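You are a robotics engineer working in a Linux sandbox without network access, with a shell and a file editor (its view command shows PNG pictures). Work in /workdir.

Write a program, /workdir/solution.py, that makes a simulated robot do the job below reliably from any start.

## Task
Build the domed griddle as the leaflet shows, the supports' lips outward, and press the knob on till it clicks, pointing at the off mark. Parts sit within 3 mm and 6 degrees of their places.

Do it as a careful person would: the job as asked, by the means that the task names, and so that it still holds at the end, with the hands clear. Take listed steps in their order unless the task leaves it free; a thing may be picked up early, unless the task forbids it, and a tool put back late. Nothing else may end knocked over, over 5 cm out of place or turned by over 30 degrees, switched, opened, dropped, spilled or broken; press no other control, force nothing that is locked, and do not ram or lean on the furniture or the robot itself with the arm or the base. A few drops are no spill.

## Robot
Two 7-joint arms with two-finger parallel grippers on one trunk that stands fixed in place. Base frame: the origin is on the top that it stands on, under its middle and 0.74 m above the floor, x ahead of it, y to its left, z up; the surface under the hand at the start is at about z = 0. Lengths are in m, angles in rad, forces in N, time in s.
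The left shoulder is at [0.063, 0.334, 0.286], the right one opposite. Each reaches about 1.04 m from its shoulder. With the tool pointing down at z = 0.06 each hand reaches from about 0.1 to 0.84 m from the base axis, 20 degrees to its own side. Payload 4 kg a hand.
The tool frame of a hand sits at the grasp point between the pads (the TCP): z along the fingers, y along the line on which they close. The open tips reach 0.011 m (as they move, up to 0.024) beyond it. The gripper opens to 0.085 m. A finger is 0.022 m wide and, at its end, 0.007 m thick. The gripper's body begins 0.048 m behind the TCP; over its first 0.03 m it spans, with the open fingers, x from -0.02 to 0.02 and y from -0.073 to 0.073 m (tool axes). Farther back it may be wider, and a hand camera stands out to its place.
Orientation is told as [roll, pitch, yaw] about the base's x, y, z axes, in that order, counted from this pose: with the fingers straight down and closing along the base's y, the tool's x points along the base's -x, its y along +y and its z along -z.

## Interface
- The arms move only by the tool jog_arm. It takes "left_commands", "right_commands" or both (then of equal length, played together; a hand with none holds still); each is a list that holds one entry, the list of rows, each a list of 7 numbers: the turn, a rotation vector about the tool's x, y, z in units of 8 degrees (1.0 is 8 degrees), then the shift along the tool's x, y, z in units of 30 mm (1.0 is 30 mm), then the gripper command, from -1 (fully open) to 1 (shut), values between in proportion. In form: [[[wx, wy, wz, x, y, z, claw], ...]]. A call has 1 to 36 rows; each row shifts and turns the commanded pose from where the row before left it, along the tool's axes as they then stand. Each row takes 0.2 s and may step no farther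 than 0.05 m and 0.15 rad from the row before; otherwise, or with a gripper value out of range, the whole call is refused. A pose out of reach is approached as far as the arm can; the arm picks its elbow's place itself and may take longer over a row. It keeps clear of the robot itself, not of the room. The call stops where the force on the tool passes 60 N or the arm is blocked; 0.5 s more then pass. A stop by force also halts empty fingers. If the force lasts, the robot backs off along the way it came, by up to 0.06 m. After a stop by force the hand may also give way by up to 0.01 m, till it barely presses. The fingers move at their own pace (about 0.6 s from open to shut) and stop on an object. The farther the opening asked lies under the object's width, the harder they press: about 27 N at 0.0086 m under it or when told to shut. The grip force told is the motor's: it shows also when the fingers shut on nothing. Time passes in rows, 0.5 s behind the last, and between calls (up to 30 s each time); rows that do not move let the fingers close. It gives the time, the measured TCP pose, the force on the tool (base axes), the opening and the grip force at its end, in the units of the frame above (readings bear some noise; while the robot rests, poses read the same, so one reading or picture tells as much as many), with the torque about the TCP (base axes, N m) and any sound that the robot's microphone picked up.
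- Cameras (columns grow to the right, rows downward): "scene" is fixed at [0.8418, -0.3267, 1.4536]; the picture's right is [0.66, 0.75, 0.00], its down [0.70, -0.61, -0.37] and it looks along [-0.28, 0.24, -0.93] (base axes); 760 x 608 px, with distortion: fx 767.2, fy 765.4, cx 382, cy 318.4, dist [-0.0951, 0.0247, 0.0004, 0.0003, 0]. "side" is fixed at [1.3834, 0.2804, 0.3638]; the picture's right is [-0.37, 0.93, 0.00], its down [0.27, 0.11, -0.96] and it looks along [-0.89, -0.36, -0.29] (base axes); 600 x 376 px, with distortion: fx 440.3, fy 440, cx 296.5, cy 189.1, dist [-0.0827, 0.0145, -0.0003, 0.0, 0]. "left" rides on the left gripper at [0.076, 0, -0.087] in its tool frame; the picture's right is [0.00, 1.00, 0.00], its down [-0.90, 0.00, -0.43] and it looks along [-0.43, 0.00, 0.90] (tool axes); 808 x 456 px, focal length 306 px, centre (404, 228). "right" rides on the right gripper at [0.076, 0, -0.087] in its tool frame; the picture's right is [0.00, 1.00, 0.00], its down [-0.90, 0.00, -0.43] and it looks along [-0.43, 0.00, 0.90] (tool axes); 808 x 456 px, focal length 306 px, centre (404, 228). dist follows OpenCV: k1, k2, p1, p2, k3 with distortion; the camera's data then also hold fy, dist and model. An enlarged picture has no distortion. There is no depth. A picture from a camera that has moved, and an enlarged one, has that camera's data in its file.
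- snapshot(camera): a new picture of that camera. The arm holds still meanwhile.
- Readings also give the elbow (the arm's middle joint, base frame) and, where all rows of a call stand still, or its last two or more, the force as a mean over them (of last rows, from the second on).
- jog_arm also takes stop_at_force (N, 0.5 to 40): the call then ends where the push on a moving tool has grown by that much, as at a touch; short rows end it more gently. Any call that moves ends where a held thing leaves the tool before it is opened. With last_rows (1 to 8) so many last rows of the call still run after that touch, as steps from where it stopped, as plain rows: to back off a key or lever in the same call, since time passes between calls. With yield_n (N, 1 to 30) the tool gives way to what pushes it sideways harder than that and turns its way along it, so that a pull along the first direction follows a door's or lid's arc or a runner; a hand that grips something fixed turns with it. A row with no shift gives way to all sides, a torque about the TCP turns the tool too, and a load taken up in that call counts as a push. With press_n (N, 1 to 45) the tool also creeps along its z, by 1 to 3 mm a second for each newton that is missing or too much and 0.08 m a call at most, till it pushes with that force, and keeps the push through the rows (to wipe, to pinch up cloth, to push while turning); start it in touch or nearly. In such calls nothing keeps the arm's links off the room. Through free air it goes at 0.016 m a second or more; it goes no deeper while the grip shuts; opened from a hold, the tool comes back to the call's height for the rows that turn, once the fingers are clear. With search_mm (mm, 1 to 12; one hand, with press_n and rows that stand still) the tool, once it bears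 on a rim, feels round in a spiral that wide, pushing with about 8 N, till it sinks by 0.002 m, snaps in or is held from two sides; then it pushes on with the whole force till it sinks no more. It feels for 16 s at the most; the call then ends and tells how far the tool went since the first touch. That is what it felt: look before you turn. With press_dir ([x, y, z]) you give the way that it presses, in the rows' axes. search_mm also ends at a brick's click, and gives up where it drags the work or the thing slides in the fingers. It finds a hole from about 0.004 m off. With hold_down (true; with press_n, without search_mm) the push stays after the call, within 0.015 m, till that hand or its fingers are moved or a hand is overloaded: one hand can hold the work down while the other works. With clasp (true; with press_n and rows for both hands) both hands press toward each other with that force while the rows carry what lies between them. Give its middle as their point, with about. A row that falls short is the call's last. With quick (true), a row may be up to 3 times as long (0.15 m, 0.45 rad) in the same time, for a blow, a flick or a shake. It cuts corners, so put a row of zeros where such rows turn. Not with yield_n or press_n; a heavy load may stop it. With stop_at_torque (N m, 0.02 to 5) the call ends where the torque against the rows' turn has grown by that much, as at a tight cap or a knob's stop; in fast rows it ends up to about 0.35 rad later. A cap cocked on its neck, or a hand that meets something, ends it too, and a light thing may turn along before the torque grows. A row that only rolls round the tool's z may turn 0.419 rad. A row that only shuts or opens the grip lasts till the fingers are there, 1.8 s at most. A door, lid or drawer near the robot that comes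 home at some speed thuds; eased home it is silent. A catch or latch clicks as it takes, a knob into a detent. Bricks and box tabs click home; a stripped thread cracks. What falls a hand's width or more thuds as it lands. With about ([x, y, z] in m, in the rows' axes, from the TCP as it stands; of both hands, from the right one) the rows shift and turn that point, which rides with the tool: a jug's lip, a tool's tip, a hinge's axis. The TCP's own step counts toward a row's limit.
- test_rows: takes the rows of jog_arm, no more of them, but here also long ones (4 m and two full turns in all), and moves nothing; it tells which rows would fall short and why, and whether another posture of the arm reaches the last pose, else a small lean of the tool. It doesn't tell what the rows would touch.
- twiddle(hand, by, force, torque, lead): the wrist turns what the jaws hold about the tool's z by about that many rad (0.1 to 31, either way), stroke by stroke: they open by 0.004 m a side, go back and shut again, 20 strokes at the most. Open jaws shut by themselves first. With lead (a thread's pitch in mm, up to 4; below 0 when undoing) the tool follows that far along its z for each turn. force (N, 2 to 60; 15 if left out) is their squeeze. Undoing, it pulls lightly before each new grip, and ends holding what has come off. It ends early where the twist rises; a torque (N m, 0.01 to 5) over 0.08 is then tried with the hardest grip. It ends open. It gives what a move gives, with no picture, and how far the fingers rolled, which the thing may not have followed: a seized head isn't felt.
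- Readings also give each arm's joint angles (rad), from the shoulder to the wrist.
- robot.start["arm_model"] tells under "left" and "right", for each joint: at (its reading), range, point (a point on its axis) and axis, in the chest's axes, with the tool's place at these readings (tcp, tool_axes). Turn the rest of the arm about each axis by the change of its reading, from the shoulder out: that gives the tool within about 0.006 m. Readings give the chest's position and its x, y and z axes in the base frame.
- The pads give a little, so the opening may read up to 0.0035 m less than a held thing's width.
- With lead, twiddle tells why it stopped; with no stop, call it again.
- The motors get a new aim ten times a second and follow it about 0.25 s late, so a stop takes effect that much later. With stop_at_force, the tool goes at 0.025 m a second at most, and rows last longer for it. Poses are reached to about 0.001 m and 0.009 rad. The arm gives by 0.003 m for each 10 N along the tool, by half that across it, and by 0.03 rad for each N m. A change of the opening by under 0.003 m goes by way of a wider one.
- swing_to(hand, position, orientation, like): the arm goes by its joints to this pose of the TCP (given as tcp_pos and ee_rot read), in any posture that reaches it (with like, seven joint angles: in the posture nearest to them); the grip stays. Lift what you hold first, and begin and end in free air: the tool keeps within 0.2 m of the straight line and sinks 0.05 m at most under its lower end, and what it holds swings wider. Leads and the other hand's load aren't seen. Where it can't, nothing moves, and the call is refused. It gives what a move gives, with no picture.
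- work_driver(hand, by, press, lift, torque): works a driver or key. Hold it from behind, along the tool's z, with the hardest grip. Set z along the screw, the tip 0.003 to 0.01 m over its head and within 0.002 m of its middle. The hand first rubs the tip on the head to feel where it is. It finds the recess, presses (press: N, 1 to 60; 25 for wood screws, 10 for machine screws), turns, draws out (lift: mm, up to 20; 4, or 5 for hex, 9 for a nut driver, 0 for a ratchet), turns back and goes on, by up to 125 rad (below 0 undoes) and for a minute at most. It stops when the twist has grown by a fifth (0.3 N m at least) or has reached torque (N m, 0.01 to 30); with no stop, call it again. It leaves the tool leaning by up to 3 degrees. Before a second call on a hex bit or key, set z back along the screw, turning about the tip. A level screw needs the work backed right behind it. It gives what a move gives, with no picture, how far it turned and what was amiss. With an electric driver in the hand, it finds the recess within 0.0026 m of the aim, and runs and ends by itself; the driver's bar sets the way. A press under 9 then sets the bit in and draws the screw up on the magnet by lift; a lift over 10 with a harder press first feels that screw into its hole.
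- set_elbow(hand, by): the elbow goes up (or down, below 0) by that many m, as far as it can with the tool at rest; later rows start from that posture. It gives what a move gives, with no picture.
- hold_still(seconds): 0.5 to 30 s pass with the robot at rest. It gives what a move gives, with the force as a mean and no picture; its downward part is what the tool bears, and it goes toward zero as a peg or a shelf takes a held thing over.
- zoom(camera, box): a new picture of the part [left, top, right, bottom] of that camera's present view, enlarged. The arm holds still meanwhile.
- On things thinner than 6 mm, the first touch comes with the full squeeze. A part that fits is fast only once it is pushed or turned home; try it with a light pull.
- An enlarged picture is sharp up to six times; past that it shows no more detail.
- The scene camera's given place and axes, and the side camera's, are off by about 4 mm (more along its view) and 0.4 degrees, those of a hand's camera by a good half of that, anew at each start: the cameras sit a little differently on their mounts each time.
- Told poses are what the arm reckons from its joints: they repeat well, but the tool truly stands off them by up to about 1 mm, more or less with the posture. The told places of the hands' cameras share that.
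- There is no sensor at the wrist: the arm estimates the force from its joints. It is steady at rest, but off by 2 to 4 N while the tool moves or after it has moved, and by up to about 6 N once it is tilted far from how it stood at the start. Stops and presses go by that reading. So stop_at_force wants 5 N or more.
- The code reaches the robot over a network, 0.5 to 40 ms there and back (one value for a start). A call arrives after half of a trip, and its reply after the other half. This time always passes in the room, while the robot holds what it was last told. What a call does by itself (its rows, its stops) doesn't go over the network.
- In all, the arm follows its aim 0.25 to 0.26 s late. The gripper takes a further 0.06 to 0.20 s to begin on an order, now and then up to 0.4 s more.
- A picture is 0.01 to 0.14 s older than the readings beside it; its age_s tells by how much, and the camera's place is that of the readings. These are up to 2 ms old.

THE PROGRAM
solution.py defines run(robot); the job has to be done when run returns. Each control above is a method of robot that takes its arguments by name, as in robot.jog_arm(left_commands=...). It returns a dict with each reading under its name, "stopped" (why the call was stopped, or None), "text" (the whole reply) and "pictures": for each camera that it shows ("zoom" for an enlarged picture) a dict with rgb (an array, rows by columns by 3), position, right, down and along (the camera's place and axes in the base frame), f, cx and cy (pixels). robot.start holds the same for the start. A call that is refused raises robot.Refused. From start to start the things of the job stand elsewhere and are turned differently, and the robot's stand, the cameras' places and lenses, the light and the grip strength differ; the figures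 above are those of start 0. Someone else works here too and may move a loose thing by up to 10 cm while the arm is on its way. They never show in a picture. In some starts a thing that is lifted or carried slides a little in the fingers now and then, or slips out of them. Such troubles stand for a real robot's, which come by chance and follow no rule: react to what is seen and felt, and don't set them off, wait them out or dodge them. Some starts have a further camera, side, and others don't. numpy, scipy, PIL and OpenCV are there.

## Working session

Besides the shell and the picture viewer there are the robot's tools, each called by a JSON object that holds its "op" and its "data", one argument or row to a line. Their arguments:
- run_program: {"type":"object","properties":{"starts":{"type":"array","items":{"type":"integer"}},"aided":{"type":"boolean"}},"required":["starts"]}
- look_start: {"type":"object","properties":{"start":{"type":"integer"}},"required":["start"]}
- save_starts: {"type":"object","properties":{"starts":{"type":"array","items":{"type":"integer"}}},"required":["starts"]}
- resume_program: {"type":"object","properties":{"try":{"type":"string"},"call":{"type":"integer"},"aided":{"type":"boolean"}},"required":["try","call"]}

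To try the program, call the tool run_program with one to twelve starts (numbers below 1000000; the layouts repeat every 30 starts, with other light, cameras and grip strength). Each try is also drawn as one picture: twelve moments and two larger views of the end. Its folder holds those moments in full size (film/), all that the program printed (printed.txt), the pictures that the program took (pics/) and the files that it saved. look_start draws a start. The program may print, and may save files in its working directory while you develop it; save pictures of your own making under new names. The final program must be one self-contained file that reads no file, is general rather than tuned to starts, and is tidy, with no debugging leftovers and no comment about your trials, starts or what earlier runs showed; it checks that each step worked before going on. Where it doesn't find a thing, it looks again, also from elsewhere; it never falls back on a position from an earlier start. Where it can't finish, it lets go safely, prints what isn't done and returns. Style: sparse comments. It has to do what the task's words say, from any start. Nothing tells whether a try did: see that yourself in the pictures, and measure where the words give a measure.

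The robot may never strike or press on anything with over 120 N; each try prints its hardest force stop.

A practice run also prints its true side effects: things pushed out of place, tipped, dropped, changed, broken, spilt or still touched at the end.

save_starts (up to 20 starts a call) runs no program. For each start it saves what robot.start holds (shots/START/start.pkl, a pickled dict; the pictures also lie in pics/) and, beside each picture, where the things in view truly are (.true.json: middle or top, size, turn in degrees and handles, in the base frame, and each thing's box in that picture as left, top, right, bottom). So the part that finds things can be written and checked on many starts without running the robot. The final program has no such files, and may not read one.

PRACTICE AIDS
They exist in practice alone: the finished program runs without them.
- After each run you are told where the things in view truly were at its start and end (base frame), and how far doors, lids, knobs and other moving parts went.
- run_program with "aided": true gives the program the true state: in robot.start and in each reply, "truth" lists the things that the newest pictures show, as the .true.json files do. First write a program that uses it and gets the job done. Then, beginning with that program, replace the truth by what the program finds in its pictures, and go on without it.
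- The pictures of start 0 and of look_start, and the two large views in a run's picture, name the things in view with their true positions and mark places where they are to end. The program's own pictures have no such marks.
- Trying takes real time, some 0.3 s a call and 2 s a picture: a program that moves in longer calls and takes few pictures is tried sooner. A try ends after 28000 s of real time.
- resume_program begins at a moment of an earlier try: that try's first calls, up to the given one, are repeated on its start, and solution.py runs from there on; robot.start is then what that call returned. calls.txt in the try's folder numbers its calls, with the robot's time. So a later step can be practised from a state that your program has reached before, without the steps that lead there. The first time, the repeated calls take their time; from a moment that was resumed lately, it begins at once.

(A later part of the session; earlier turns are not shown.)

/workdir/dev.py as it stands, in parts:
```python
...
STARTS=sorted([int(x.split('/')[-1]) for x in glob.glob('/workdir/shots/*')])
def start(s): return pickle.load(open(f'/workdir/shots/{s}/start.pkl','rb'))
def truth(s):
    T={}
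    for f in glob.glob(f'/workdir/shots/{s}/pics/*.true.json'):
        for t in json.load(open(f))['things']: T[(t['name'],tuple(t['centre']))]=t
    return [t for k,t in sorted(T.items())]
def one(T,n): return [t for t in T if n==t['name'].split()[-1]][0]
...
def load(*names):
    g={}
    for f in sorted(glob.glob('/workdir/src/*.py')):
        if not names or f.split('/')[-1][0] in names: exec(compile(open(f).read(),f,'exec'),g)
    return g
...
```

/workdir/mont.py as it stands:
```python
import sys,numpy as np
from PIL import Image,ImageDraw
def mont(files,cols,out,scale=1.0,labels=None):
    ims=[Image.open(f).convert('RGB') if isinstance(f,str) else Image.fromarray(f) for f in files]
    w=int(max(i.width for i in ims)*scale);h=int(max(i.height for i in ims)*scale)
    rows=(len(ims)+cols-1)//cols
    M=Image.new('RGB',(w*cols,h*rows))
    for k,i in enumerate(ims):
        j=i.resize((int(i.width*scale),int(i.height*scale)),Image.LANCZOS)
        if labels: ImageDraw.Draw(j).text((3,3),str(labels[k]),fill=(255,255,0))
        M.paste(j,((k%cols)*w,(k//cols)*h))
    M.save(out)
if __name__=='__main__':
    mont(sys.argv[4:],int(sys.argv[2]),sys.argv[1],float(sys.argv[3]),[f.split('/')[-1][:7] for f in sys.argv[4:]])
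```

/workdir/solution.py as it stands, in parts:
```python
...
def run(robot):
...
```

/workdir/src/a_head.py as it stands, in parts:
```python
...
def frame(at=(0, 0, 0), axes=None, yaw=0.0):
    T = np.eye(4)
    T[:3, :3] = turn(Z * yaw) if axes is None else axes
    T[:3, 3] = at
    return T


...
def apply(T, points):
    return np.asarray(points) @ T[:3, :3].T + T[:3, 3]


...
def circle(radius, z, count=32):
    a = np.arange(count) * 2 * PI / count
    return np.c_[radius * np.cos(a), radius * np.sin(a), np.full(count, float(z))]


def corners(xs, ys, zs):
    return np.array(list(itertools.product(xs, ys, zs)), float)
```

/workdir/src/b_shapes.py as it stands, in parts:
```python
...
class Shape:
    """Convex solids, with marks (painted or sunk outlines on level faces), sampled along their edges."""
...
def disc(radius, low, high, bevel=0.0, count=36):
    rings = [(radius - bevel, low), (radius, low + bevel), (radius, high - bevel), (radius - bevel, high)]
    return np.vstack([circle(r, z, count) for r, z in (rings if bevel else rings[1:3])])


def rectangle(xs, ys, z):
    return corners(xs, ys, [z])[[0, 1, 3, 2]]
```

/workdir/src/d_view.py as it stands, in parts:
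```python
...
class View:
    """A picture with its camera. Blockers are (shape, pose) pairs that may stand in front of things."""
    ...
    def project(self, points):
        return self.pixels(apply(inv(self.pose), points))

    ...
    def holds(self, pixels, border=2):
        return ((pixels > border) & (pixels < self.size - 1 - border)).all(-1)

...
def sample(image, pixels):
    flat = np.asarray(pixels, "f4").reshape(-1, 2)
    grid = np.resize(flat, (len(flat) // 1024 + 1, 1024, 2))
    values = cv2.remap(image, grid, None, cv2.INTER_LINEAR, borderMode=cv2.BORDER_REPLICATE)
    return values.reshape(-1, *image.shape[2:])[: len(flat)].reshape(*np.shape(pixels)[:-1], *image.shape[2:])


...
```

```bash
cd /workdir
cat > build.sh <<'E'
#!/bin/sh
cd /workdir; cat src/*.py > solution.py
E
chmod +x build.sh
cat > src/c_models.py <<'E'
# ---------------------------------------------------------------- the things, in metres

PLATE = 0.038
PLATE_HALF = np.array([0.115, 0.1375])
BURNER = np.array([0.0, 0.0225, 0.0])
STEM = np.array([0.0, -0.106, 0.0])
SOCKETS = [frame(BURNER, yaw=a) @ frame(0.0975 * X) for a in np.radians([90, 210, 330])]
TABLE_HALF = np.array([0.6, 0.425])
HANDLE = np.array([0.13, 0.0, 0.022])


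def base_shape():
    solids = [corners([-0.115, 0.115], [-0.1375, 0.1375], [0.008, PLATE]),
              disc(0.003, PLATE, PLATE + 0.023, count=16) + BURNER + 0.035 * X,
              disc(0.003, PLATE, PLATE + 0.015, 0.0009, 16) + STEM]
    paint = PLATE + 0.0003
    marks = [circle(0.0157, PLATE) + BURNER, rectangle([-0.1002, 0.1002], [-0.135, -0.077], paint),
             np.array([[0, -0.0888, paint], [0.0042, -0.0786, paint], [-0.0042, -0.0786, paint]])]
    for T in SOCKETS:
        solids.append(apply(T, corners([-0.0139, 0.0139], [-0.012, 0.012], [PLATE, PLATE + 0.0116])))
        marks.append(apply(T, rectangle([-0.0075, 0.0075], [-0.0055, 0.0055], PLATE + 0.0116)))
    return Shape(solids, [(m, Z) for m in marks], 0.0015)


def dome_shape():
    ball = (0.1**2 + 0.045**2) / 0.09
    rings = [circle(r, 0.055 - ball + np.sqrt(ball**2 - r**2), 48) for r in np.linspace(0.1, 0.01, 6)]
    solids = [np.vstack([circle(0.1, 0, 48)] + rings)]
    for side in (1, -1):
        solids.append(disc(0.009, -0.034, 0.034, 0.002, 20)[:, [0, 2, 1]] + HANDLE * [side, 1, 1])
        solids += [corners([side * 0.085, side * 0.13], [y - 0.004, y + 0.004], [0.0215, 0.0235]) for y in (0.022, -0.022)]
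    return Shape(solids, spacing=0.003)


FORK = [corners([0.025, 0.0397], [s * 0.0042, s * 0.0076], [0.016, 0.024]) for s in (1, -1)]
POINTER = rectangle([-0.0016, 0.0016], [0.001, 0.0145], 0.021)
LIP = np.vstack([corners([0.0042, 0.0109], [-0.0066, 0.0066], [0.0407]),
                 corners([0.0087, 0.0109], [-0.0066, 0.0066], [0.0517])])
BOARD = np.array([[-0.21, -0.0965, 0.003], [0.21, -0.0965, 0.003], [0.21, 0.056, 0.265], [-0.21, 0.056, 0.265]])

SHAPES = {
    "base": base_shape(),
    "body": Shape([disc(0.015, 0, 0.017, 0.0008), disc(0.0259, 0.016, 0.022, 0.0008),
                   disc(0.0259, 0.022, 0.032, 0.0008)] + FORK,
                  [(circle(0.0192, 0.032, 36), Z), (circle(0.011, 0, 36), -Z)], 0.0015),
    "ring": Shape([disc(0.0177, 0, 0.01, 0.0008), disc(0.0277, 0.009, 0.022, 0.0005)],
                  [(circle(0.0153, 0.022, 36), Z), (circle(0.0153, 0, 36), -Z)], 0.0015),
    "cap": Shape([disc(0.014, 0, 0.01, 0.001), disc(0.0278, 0.008, 0.017, 0.0018)], spacing=0.0015),
    "knob": Shape([disc(0.0165, 0, 0.0143, 0.0005), disc(0.0165, 0.0143, 0.0206, 0.002)],
                  [(POINTER, Z), (circle(0.0038, 0, 16), -Z)], 0.0015),
    "support": Shape([corners([-0.0068, 0.0068], [-0.0046, 0.0046], [0, 0.011]),
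                      corners([-0.0109, 0.0109], [-0.0066, 0.0066], [0.011, 0.0407]), LIP]),
    "dome": dome_shape(),
    "rack": Shape([corners([-0.08, 0.08], [-0.016, 0.016], [0, 0.016])],
                  [(rectangle([x - 0.0075, x + 0.0075], [-0.0055, 0.0055], 0.016), Z) for x in (-0.06, 0, 0.06)], 0.003),
    "leaflet": Shape([np.vstack([BOARD, BOARD * [1, 1, 0], corners([-0.21, 0.21], [0.097], [0, 0.01])])], spacing=0.01),
}

POLE = Shape([disc(0.052, 0, 0.08, count=12), corners([-0.125, 0.082], [-0.032, 0.032], [0.065, 0.13]),
              np.vstack([circle(0.024, 0.1, 8) + 0.01 * X, circle(0.024, 0.9, 8) - 0.232 * X]),
              corners([-0.34, -0.14], [-0.1, 0.1], [0.8, 1.05])], spacing=1)


def tip_of(gap):
    """How far the finger tips reach past the TCP; they swing out as the gripper shuts."""
    return 0.0572 * np.sqrt(1 - (gap / 0.1143 - 0.094) ** 2) - 0.0324


def hand_balls(gap):
    """Centres (tool frame) and radii of balls that cover the hand."""
    tip, half = tip_of(gap), gap / 2
    across, along = (-0.0095, -0.005, 0, 0.005, 0.0095), tip - np.array([0.0015, 0.007, 0.014, 0.023, 0.033])
    finger = [(*p, 0.0015) for p in corners(across, [half + 0.0015], along)]
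    finger += [(*p, 0.0015) for p in corners(across[::2], [half + 0.006], along[:1])]
    finger += [(*p, 0.004) for p in corners([-0.0065, 0, 0.0065], [half + 0.0095], along[1:] - 0.003)]
    finger += [(0, half + 0.014, tip - 0.053, 0.016), (0, 0.03 + 0.6 * half, -0.06, 0.019),
               (0, 0.042 + 0.3 * half, -0.08, 0.019), (0, 0.017, -0.068, 0.021), (0.058, 0.02, -0.155, 0.03)]
    rest = [(0, 0, -0.1, 0.042), (0, 0, -0.135, 0.043), (-0.042, 0, -0.1, 0.026), (0.081, 0, -0.098, 0.025),
            (0.055, 0, -0.11, 0.015)]
    balls = np.vstack([finger, np.array(finger) * [1, -1, 1, 1], rest])
    return balls[:, :3], balls[:, 3]


def hand_outline(gap):
    """The parts of the hand that its own camera sees."""
    tip, half = tip_of(gap), gap / 2
    finger = [corners([-0.0125, 0.0125], [half - 0.0005, half + 0.016], [tip + 0.0015, tip - 0.04]),
              np.vstack([corners([-0.016, 0.016], [half - 0.003, half + 0.033], [tip - 0.04]),
                         corners([-0.021, 0.021], [0.002, 0.075], [-0.075])])]
    palm = corners([-0.021, 0.021], [-0.035, 0.035], [-0.046, -0.08])
    return Shape(finger + [f * [1, -1, 1] for f in finger] + [palm], spacing=1)


E
cat > t.py <<'E'
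from dev import *
g=load('a','b','c','d');globals().update(g)
np.set_printoptions(precision=2,suppress=True,linewidth=170)
rows={}
for s in STARTS:
    d=start(s);T=truth(s)
    for c,p in d['pictures'].items():
        v=View(p); im=np.log(cv2.GaussianBlur(v.rgb,(3,3),0).astype('f4')+8)
        L=one(T,'leaflet'); F=frame([*L['centre'][:2],0],yaw=np.radians(L['yaw']))
        P=apply(F,corners(np.arange(-.45,.5,.02),np.arange(-.65,0,.02),[0])); px=v.project(P); k=v.holds(px); S=sample(im,px[k])
        b=S[:,2]-S[:,0]; ref=np.median(S[b>np.percentile(b,85)-0.15],0)
        f=lambda S:np.stack([S[...,0]-S[...,1],S[...,2]-S[...,1],S[...,1]],-1)
        rows.setdefault(('table',c),[]).append(f(ref))
        for t in T:
            n=t['name'].split()[-1]; G=frame([*t['centre'][:2],0],yaw=np.radians(t['yaw']))
            pts={'ring':circle(.022,.022),'cap':circle(.015,.017),'knob':circle(.008,.02),'body':circle(.022,.032)-.007*X,'support':circle(.003,t['centre'][2]),'dome':circle(.06,.04),'base':circle(.06,.038)+BURNER,'leaflet':BOARD[0]+(BOARD[3]-BOARD[0])*np.linspace(.1,.9,9)[:,None]+.2*X}[n]
            for n,pts in [(n,pts)]+([('wood',HANDLE+np.linspace(-.02,.02,9)[:,None]*Y)] if n=='dome' else [])+([('panel',corners(np.linspace(-.08,.08,9),[-.11],[.038]))] if n=='base' else []):
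                px=v.project(apply(G,pts))
                if v.holds(px).all() and (c in('scene','side') or px[:,1].max()<260): rows.setdefault((n,c),[]).append(f(np.median(sample(im,px),0)-ref))
for n in dict.fromkeys(k[0] for k in rows):
    for cs in (['scene'],['left','right']):
        a=np.array(sum([rows.get((n,c),[]) for c in cs],[]))
        print(n.ljust(8),cs[0].ljust(5),len(a),*np.percentile(a,[5,25,50,75,95],axis=0).T)
E
python3 t.py
```

```text
table    scene 30 [-0.16 -0.13 -0.12 -0.1  -0.07] [0.04 0.07 0.08 0.11 0.13] [4.77 4.84 4.92 4.96 5.04]
table    left  60 [-0.16 -0.13 -0.1  -0.09 -0.07] [0.03 0.07 0.08 0.1  0.11] [4.79 4.88 4.95 5.03 5.15]
body     scene 30 [0.05 0.11 0.14 0.15 0.17] [-0.14 -0.12 -0.11 -0.07 -0.01] [-0.29 -0.15 -0.05  0.11  0.33]
body     left  9 [0.03 0.09 0.11 0.13 0.15] [-0.14 -0.12 -0.09 -0.07 -0.04] [0.05 0.18 0.34 0.41 0.51]
cap      scene 30 [0.16 0.17 0.17 0.18 0.19] [-0.17 -0.16 -0.15 -0.14 -0.13] [-1.21 -1.08 -1.01 -0.95 -0.83]
cap      left  19 [0.15 0.15 0.17 0.17 0.18] [-0.16 -0.15 -0.14 -0.13 -0.11] [-1.02 -0.97 -0.84 -0.75 -0.63]
knob     scene 30 [0.07 0.12 0.16 0.17 0.18] [-0.15 -0.13 -0.12 -0.1  -0.05] [-1.05 -1.02 -0.96 -0.85 -0.5 ]
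knob     left  20 [0.13 0.15 0.17 0.18 0.19] [-0.15 -0.13 -0.12 -0.11 -0.1 ] [-1.05 -0.98 -0.92 -0.71 -0.49]
support  scene 90 [0.26 0.66 0.9  1.01 1.09] [-0.36 -0.22 -0.14 -0.09 -0.03] [-1.1  -1.02 -0.92 -0.81 -0.46]
support  left  83 [0.8  0.93 1.02 1.08 1.15] [-0.26 -0.22 -0.19 -0.16 -0.08] [-1.27 -1.15 -1.02 -0.9  -0.78]
ring     scene 30 [0.13 0.26 0.37 0.4  0.43] [-1.08 -1.02 -0.93 -0.82 -0.65] [-0.61 -0.48 -0.4  -0.35 -0.25]
ring     left  8 [0.24 0.39 0.4  0.42 0.43] [-1.23 -1.2  -1.18 -1.14 -0.84] [-0.38 -0.31 -0.16 -0.1   0.17]
base     scene 30 [0.16 0.17 0.18 0.18 0.19] [-0.18 -0.17 -0.16 -0.15 -0.14] [-0.03  0.02  0.04  0.09  0.17]
base     left  32 [0.1  0.16 0.17 0.18 0.19] [-0.18 -0.17 -0.16 -0.15 -0.09] [-0.1  -0.06  0.02  0.18  0.64]
panel    scene 30 [0.14 0.15 0.16 0.17 0.19] [-0.16 -0.13 -0.12 -0.1  -0.1 ] [-0.99 -0.88 -0.83 -0.75 -0.05]
panel    left  21 [0.13 0.14 0.15 0.16 0.17] [-0.14 -0.12 -0.12 -0.11 -0.1 ] [-1.05 -0.97 -0.9  -0.75 -0.6 ]
dome     scene 30 [0.18 0.22 0.23 0.25 0.27] [-0.26 -0.23 -0.22 -0.2  -0.15] [-1.2  -1.11 -1.02 -0.85  0.05]
dome     left  5 [0.19 0.2  0.21 0.24 0.25] [-0.26 -0.22 -0.21 -0.19 -0.18] [-1.06 -0.91 -0.91 -0.75 -0.71]
wood     scene 30 [0.15 0.17 0.34 0.4  0.43] [-0.48 -0.45 -0.34 -0.13 -0.12] [-0.62 -0.3  -0.09  0.14  0.49]
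wood     left  10 [0.37 0.39 0.42 0.43 0.45] [-0.51 -0.49 -0.48 -0.45 -0.4 ] [-0.77 -0.35 -0.18 -0.06  0.01]
leaflet  scene 29 [0.14 0.16 0.17 0.17 0.19] [-0.18 -0.18 -0.17 -0.16 -0.13] [-0.41  0.14  0.25  0.29  0.32]
leaflet  left  1 [0.16 0.16 0.16 0.16 0.16] [-0.18 -0.18 -0.18 -0.18 -0.18] [0.16 0.16 0.16 0.16 0.16]
```

```bash
cd /workdir && ls -la . src v runs 2>/dev/null | head -120 && cat build.sh
```

```text
.:
total 40052
drwxr-xr-x  8 agent agent     4096 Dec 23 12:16 .
drwxr-xr-x 22 root  root      4096 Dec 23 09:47 ..
-rw-r--r--  1 agent agent    14548 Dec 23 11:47 alltruth.txt
-rwxr-xr-x  1 agent agent       50 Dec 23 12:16 build.sh
-rw-r--r--  1 agent agent     1914 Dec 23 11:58 dev.py
-rw-r--r--  1 agent agent      862 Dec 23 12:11 e1.py
-rw-r--r--  1 agent agent      256 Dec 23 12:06 fix.npy
-rw-r--r--  1 agent agent 40911433 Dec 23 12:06 geo.pkl
-rw-r--r--  1 agent agent     3132 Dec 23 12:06 geo.py
-rw-r--r--  1 agent agent     2536 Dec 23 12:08 geo2.py
-rw-r--r--  1 agent agent     1945 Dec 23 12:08 geo3.py
-rw-r--r--  1 agent agent     2218 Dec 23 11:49 lib0.py
-rw-r--r--  1 agent agent      745 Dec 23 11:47 mont.py
drwxr-xr-x  2 agent agent     4096 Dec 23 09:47 pics
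drwxr-xr-x 11 agent agent     4096 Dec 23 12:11 runs
drwxr-xr-x 32 agent agent     4096 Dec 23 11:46 shots
-rw-r--r--  1 agent agent     3080 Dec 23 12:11 solution.py
drwxr-xr-x  2 agent agent     4096 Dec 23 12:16 src
drwxr-xr-x  3 agent agent     4096 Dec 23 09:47 start0
-rw-r--r--  1 agent agent     1740 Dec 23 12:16 t.py
drwxr-xr-x  2 agent agent     4096 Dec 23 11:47 v

runs:
total 44
drwxr-xr-x 11 agent agent 4096 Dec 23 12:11 .
drwxr-xr-x  8 agent agent 4096 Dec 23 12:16 ..
drwxr-xr-x  4 agent agent 4096 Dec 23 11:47 003_start0
drwxr-xr-x  4 agent agent 4096 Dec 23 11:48 004_start43
drwxr-xr-x  4 agent agent 4096 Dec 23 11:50 005_start0
drwxr-xr-x  4 agent agent 4096 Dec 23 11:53 006_start0
drwxr-xr-x  4 agent agent 4096 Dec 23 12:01 007_start0
drwxr-xr-x  4 agent agent 4096 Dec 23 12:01 007_start30
drwxr-xr-x  4 agent agent 4096 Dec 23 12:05 008_start0
drwxr-xr-x  4 agent agent 4096 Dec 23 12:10 009_start0
drwxr-xr-x  4 agent agent 4096 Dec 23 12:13 010_start0

src:
total 40
drwxr-xr-x 2 agent agent 4096 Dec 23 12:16 .
drwxr-xr-x 8 agent agent 4096 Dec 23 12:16 ..
-rw-r--r-- 1 agent agent 2014 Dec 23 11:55 a_head.py
-rw-r--r-- 1 agent agent 2806 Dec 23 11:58 b_shapes.py
-rw-r--r-- 1 agent agent 5253 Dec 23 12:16 c_models.py
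-rw-r--r-- 1 agent agent 6936 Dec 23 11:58 d_view.py
-rw-r--r-- 1 agent agent 5293 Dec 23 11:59 f_arm.py

v:
total 3124
drwxr-xr-x 2 agent agent    4096 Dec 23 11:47 .
drwxr-xr-x 8 agent agent    4096 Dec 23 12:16 ..
-rw-r--r-- 1 agent agent  374947 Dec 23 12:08 a.png
-rw-r--r-- 1 agent agent 2811182 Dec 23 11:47 b.png
#!/bin/sh
cd /workdir; cat src/*.py > solution.py
```

```bash
cd /workdir && cat src/a_head.py src/b_shapes.py src/c_models.py
```

```text
"""Builds the domed griddle: burner body, flame ring, cap, three supports, knob, dome."""
import itertools

import cv2
import numpy as np
from scipy.spatial import ConvexHull
from scipy.spatial.transform import Rotation

PI = np.pi
X, Y, Z = np.eye(3)
HANDS = ("left", "right")
TOOL_DOWN = np.diag([-1.0, 1.0, -1.0])
CAMERA_AT = np.array([0.076, 0.0, -0.087])
CAMERA_AXES = np.array([[0, 1, 0], [-0.9026, 0, -0.4305], [-0.4305, 0, 0.9026]]).T


class Trouble(Exception):
    """A step went wrong; the caller may try it again."""


# ---------------------------------------------------------------- frames


def turn(vector):
    return Rotation.from_rotvec(np.array(vector, float)).as_matrix()


def turn_vector(matrix):
    return Rotation.from_matrix(matrix).as_rotvec()


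def frame(at=(0, 0, 0), axes=None, yaw=0.0):
    T = np.eye(4)
    T[:3, :3] = turn(Z * yaw) if axes is None else axes
    T[:3, 3] = at
    return T


def inv(T):
    return frame(-T[:3, :3].T @ T[:3, 3], T[:3, :3].T)


def apply(T, points):
    return np.asarray(points) @ T[:3, :3].T + T[:3, 3]


def shifted(T, by):
    return frame(T[:3, 3] + by, T[:3, :3])


def raised(T, by):
    return shifted(T, Z * by)


def yaw_of(T):
    return float(np.arctan2(T[1, 0], T[0, 0]))


def wrap(angle, period=2 * PI):
    return (angle + period / 2) % period - period / 2


def unit(v):
    return v / np.maximum(np.linalg.norm(v, axis=-1, keepdims=True), 1e-12)


def apart(A, B):
    """Distance and angle between two poses."""
    return np.linalg.norm(A[:3, 3] - B[:3, 3]), np.linalg.norm(turn_vector(A[:3, :3].T @ B[:3, :3]))


def between(A, B, share):
    R = A[:3, :3] @ turn(share * turn_vector(A[:3, :3].T @ B[:3, :3]))
    return frame(A[:3, 3] + share * (B[:3, 3] - A[:3, 3]), R)


def circle(radius, z, count=32):
    a = np.arange(count) * 2 * PI / count
    return np.c_[radius * np.cos(a), radius * np.sin(a), np.full(count, float(z))]


def corners(xs, ys, zs):
    return np.array(list(itertools.product(xs, ys, zs)), float)


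# ---------------------------------------------------------------- shapes


class Shape:
    """Convex solids, with marks (painted or sunk outlines on level faces), sampled along their edges."""

    def __init__(self, solids, marks=(), spacing=0.001):
        self.solids = [np.asarray(s, float) for s in solids]
        self.planes, lines = [], []
        for solid in self.solids:
            hull = ConvexHull(solid)
            self.planes.append(np.unique(hull.equations.round(5), axis=0))
            normal = hull.equations[:, :3]
            for i, (face, beside) in enumerate(zip(hull.simplices, hull.neighbors)):
                for k, j in enumerate(beside):
                    if j > i and normal[i] @ normal[j] < 0.9999:
                        lines.append((*solid[np.delete(face, k)], normal[i], normal[j]))
        for outline, facing in marks:
            lines += [(a, b, facing, -facing) for a, b in zip(outline, np.roll(outline, -1, 0))]
        rows = []
        for a, b, one, other in lines:
            count = max(1, round(np.linalg.norm(b - a) / spacing))
            rows += [(a + (b - a) * (k + 0.5) / count, unit(b - a), one, other) for k in range(count)]
        self.points, self.tangents, self.one, self.other = np.array(rows).transpose(1, 0, 2)
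        bend = (self.one * self.other).sum(1)
        self.mark, self.sharp = bend < -0.999, bend < 0.9
        self.vertices = np.vstack(self.solids)
        self.middle = (self.vertices.min(0) + self.vertices.max(0)) / 2
        self.radius = np.linalg.norm(self.vertices - self.middle, axis=1).max()

    def distance(self, points):
        return np.min([(points @ p[:, :3].T + p[:, 3]).max(-1) for p in self.planes], 0)

    def hides(self, eye, points, slack=0.0002):
        hidden = np.zeros(len(points), bool)
        for p in self.planes:
            start = p[:, :3] @ eye + p[:, 3] + slack
            rate = (points - eye) @ p[:, :3].T
            t = -start / np.where(np.abs(rate) < 1e-12, 1e-12, rate)
            hidden |= np.where(rate < 0, t, 0).max(1).clip(0) < np.where(rate >= 0, t, 1).min(1).clip(max=1)
        return hidden

    def edges(self, eye):
        """Indices of the edge samples that show from eye."""
        to_eye = unit(eye - self.points)
        a, b = (to_eye * self.one).sum(1) > 0, (to_eye * self.other).sum(1) > 0
        shown = np.flatnonzero(np.where(self.mark, a, (a != b) | (a & self.sharp)))
        return shown[~self.hides(eye, self.points[shown])]


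def disc(radius, low, high, bevel=0.0, count=36):
    rings = [(radius - bevel, low), (radius, low + bevel), (radius, high - bevel), (radius - bevel, high)]
    return np.vstack([circle(r, z, count) for r, z in (rings if bevel else rings[1:3])])


def rectangle(xs, ys, z):
    return corners(xs, ys, [z])[[0, 1, 3, 2]]


# ---------------------------------------------------------------- the things, in metres

PLATE = 0.038
PLATE_HALF = np.array([0.115, 0.1375])
BURNER = np.array([0.0, 0.0225, 0.0])
STEM = np.array([0.0, -0.106, 0.0])
SOCKETS = [frame(BURNER, yaw=a) @ frame(0.0975 * X) for a in np.radians([90, 210, 330])]
TABLE_HALF = np.array([0.6, 0.425])
HANDLE = np.array([0.13, 0.0, 0.022])


def base_shape():
    solids = [corners([-0.115, 0.115], [-0.1375, 0.1375], [0.008, PLATE]),
              disc(0.003, PLATE, PLATE + 0.023, count=16) + BURNER + 0.035 * X,
              disc(0.003, PLATE, PLATE + 0.015, 0.0009, 16) + STEM]
    paint = PLATE + 0.0003
    marks = [circle(0.0157, PLATE) + BURNER, rectangle([-0.1002, 0.1002], [-0.135, -0.077], paint),
             np.array([[0, -0.0888, paint], [0.0042, -0.0786, paint], [-0.0042, -0.0786, paint]])]
    for T in SOCKETS:
        solids.append(apply(T, corners([-0.0139, 0.0139], [-0.012, 0.012], [PLATE, PLATE + 0.0116])))
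        marks.append(apply(T, rectangle([-0.0075, 0.0075], [-0.0055, 0.0055], PLATE + 0.0116)))
    return Shape(solids, [(m, Z) for m in marks], 0.0015)


def dome_shape():
    ball = (0.1**2 + 0.045**2) / 0.09
    rings = [circle(r, 0.055 - ball + np.sqrt(ball**2 - r**2), 48) for r in np.linspace(0.1, 0.01, 6)]
    solids = [np.vstack([circle(0.1, 0, 48)] + rings)]
    for side in (1, -1):
        solids.append(disc(0.009, -0.034, 0.034, 0.002, 20)[:, [0, 2, 1]] + HANDLE * [side, 1, 1])
        solids += [corners([side * 0.085, side * 0.13], [y - 0.004, y + 0.004], [0.0215, 0.0235]) for y in (0.022, -0.022)]
    return Shape(solids, spacing=0.003)


FORK = [corners([0.025, 0.0397], [s * 0.0042, s * 0.0076], [0.016, 0.024]) for s in (1, -1)]
POINTER = rectangle([-0.0016, 0.0016], [0.001, 0.0145], 0.021)
LIP = np.vstack([corners([0.0042, 0.0109], [-0.0066, 0.0066], [0.0407]),
                 corners([0.0087, 0.0109], [-0.0066, 0.0066], [0.0517])])
BOARD = np.array([[-0.21, -0.0965, 0.003], [0.21, -0.0965, 0.003], [0.21, 0.056, 0.265], [-0.21, 0.056, 0.265]])

SHAPES = {
    "base": base_shape(),
    "body": Shape([disc(0.015, 0, 0.017, 0.0008), disc(0.0259, 0.016, 0.022, 0.0008),
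                   disc(0.0259, 0.022, 0.032, 0.0008)] + FORK,
                  [(circle(0.0192, 0.032, 36), Z), (circle(0.011, 0, 36), -Z)], 0.0015),
    "ring": Shape([disc(0.0177, 0, 0.01, 0.0008), disc(0.0277, 0.009, 0.022, 0.0005)],
                  [(circle(0.0153, 0.022, 36), Z), (circle(0.0153, 0, 36), -Z)], 0.0015),
    "cap": Shape([disc(0.014, 0, 0.01, 0.001), disc(0.0278, 0.008, 0.017, 0.0018)], spacing=0.0015),
    "knob": Shape([disc(0.0165, 0, 0.0143, 0.0005), disc(0.0165, 0.0143, 0.0206, 0.002)],
                  [(POINTER, Z), (circle(0.0038, 0, 16), -Z)], 0.0015),
    "support": Shape([corners([-0.0068, 0.0068], [-0.0046, 0.0046], [0, 0.011]),
                      corners([-0.0109, 0.0109], [-0.0066, 0.0066], [0.011, 0.0407]), LIP]),
    "dome": dome_shape(),
    "rack": Shape([corners([-0.08, 0.08], [-0.016, 0.016], [0, 0.016])],
                  [(rectangle([x - 0.0075, x + 0.0075], [-0.0055, 0.0055], 0.016), Z) for x in (-0.06, 0, 0.06)], 0.003),
    "leaflet": Shape([np.vstack([BOARD, BOARD * [1, 1, 0], corners([-0.21, 0.21], [0.097], [0, 0.01])])], spacing=0.01),
}

POLE = Shape([disc(0.052, 0, 0.08, count=12), corners([-0.125, 0.082], [-0.032, 0.032], [0.065, 0.13]),
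              np.vstack([circle(0.024, 0.1, 8) + 0.01 * X, circle(0.024, 0.9, 8) - 0.232 * X]),
              corners([-0.34, -0.14], [-0.1, 0.1], [0.8, 1.05])], spacing=1)


def tip_of(gap):
    """How far the finger tips reach past the TCP; they swing out as the gripper shuts."""
    return 0.0572 * np.sqrt(1 - (gap / 0.1143 - 0.094) ** 2) - 0.0324


def hand_balls(gap):
    """Centres (tool frame) and radii of balls that cover the hand."""
    tip, half = tip_of(gap), gap / 2
    across, along = (-0.0095, -0.005, 0, 0.005, 0.0095), tip - np.array([0.0015, 0.007, 0.014, 0.023, 0.033])
    finger = [(*p, 0.0015) for p in corners(across, [half + 0.0015], along)]
    finger += [(*p, 0.0015) for p in corners(across[::2], [half + 0.006], along[:1])]
    finger += [(*p, 0.004) for p in corners([-0.0065, 0, 0.0065], [half + 0.0095], along[1:] - 0.003)]
    finger += [(0, half + 0.014, tip - 0.053, 0.016), (0, 0.03 + 0.6 * half, -0.06, 0.019),
               (0, 0.042 + 0.3 * half, -0.08, 0.019), (0, 0.017, -0.068, 0.021), (0.058, 0.02, -0.155, 0.03)]
    rest = [(0, 0, -0.1, 0.042), (0, 0, -0.135, 0.043), (-0.042, 0, -0.1, 0.026), (0.081, 0, -0.098, 0.025),
            (0.055, 0, -0.11, 0.015)]
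    balls = np.vstack([finger, np.array(finger) * [1, -1, 1, 1], rest])
    return balls[:, :3], balls[:, 3]


def hand_outline(gap):
    """The parts of the hand that its own camera sees."""
    tip, half = tip_of(gap), gap / 2
    finger = [corners([-0.0125, 0.0125], [half - 0.0005, half + 0.016], [tip + 0.0015, tip - 0.04]),
              np.vstack([corners([-0.016, 0.016], [half - 0.003, half + 0.033], [tip - 0.04]),
                         corners([-0.021, 0.021], [0.002, 0.075], [-0.075])])]
    palm = corners([-0.021, 0.021], [-0.035, 0.035], [-0.046, -0.08])
    return Shape(finger + [f * [1, -1, 1] for f in finger] + [palm], spacing=1)
```

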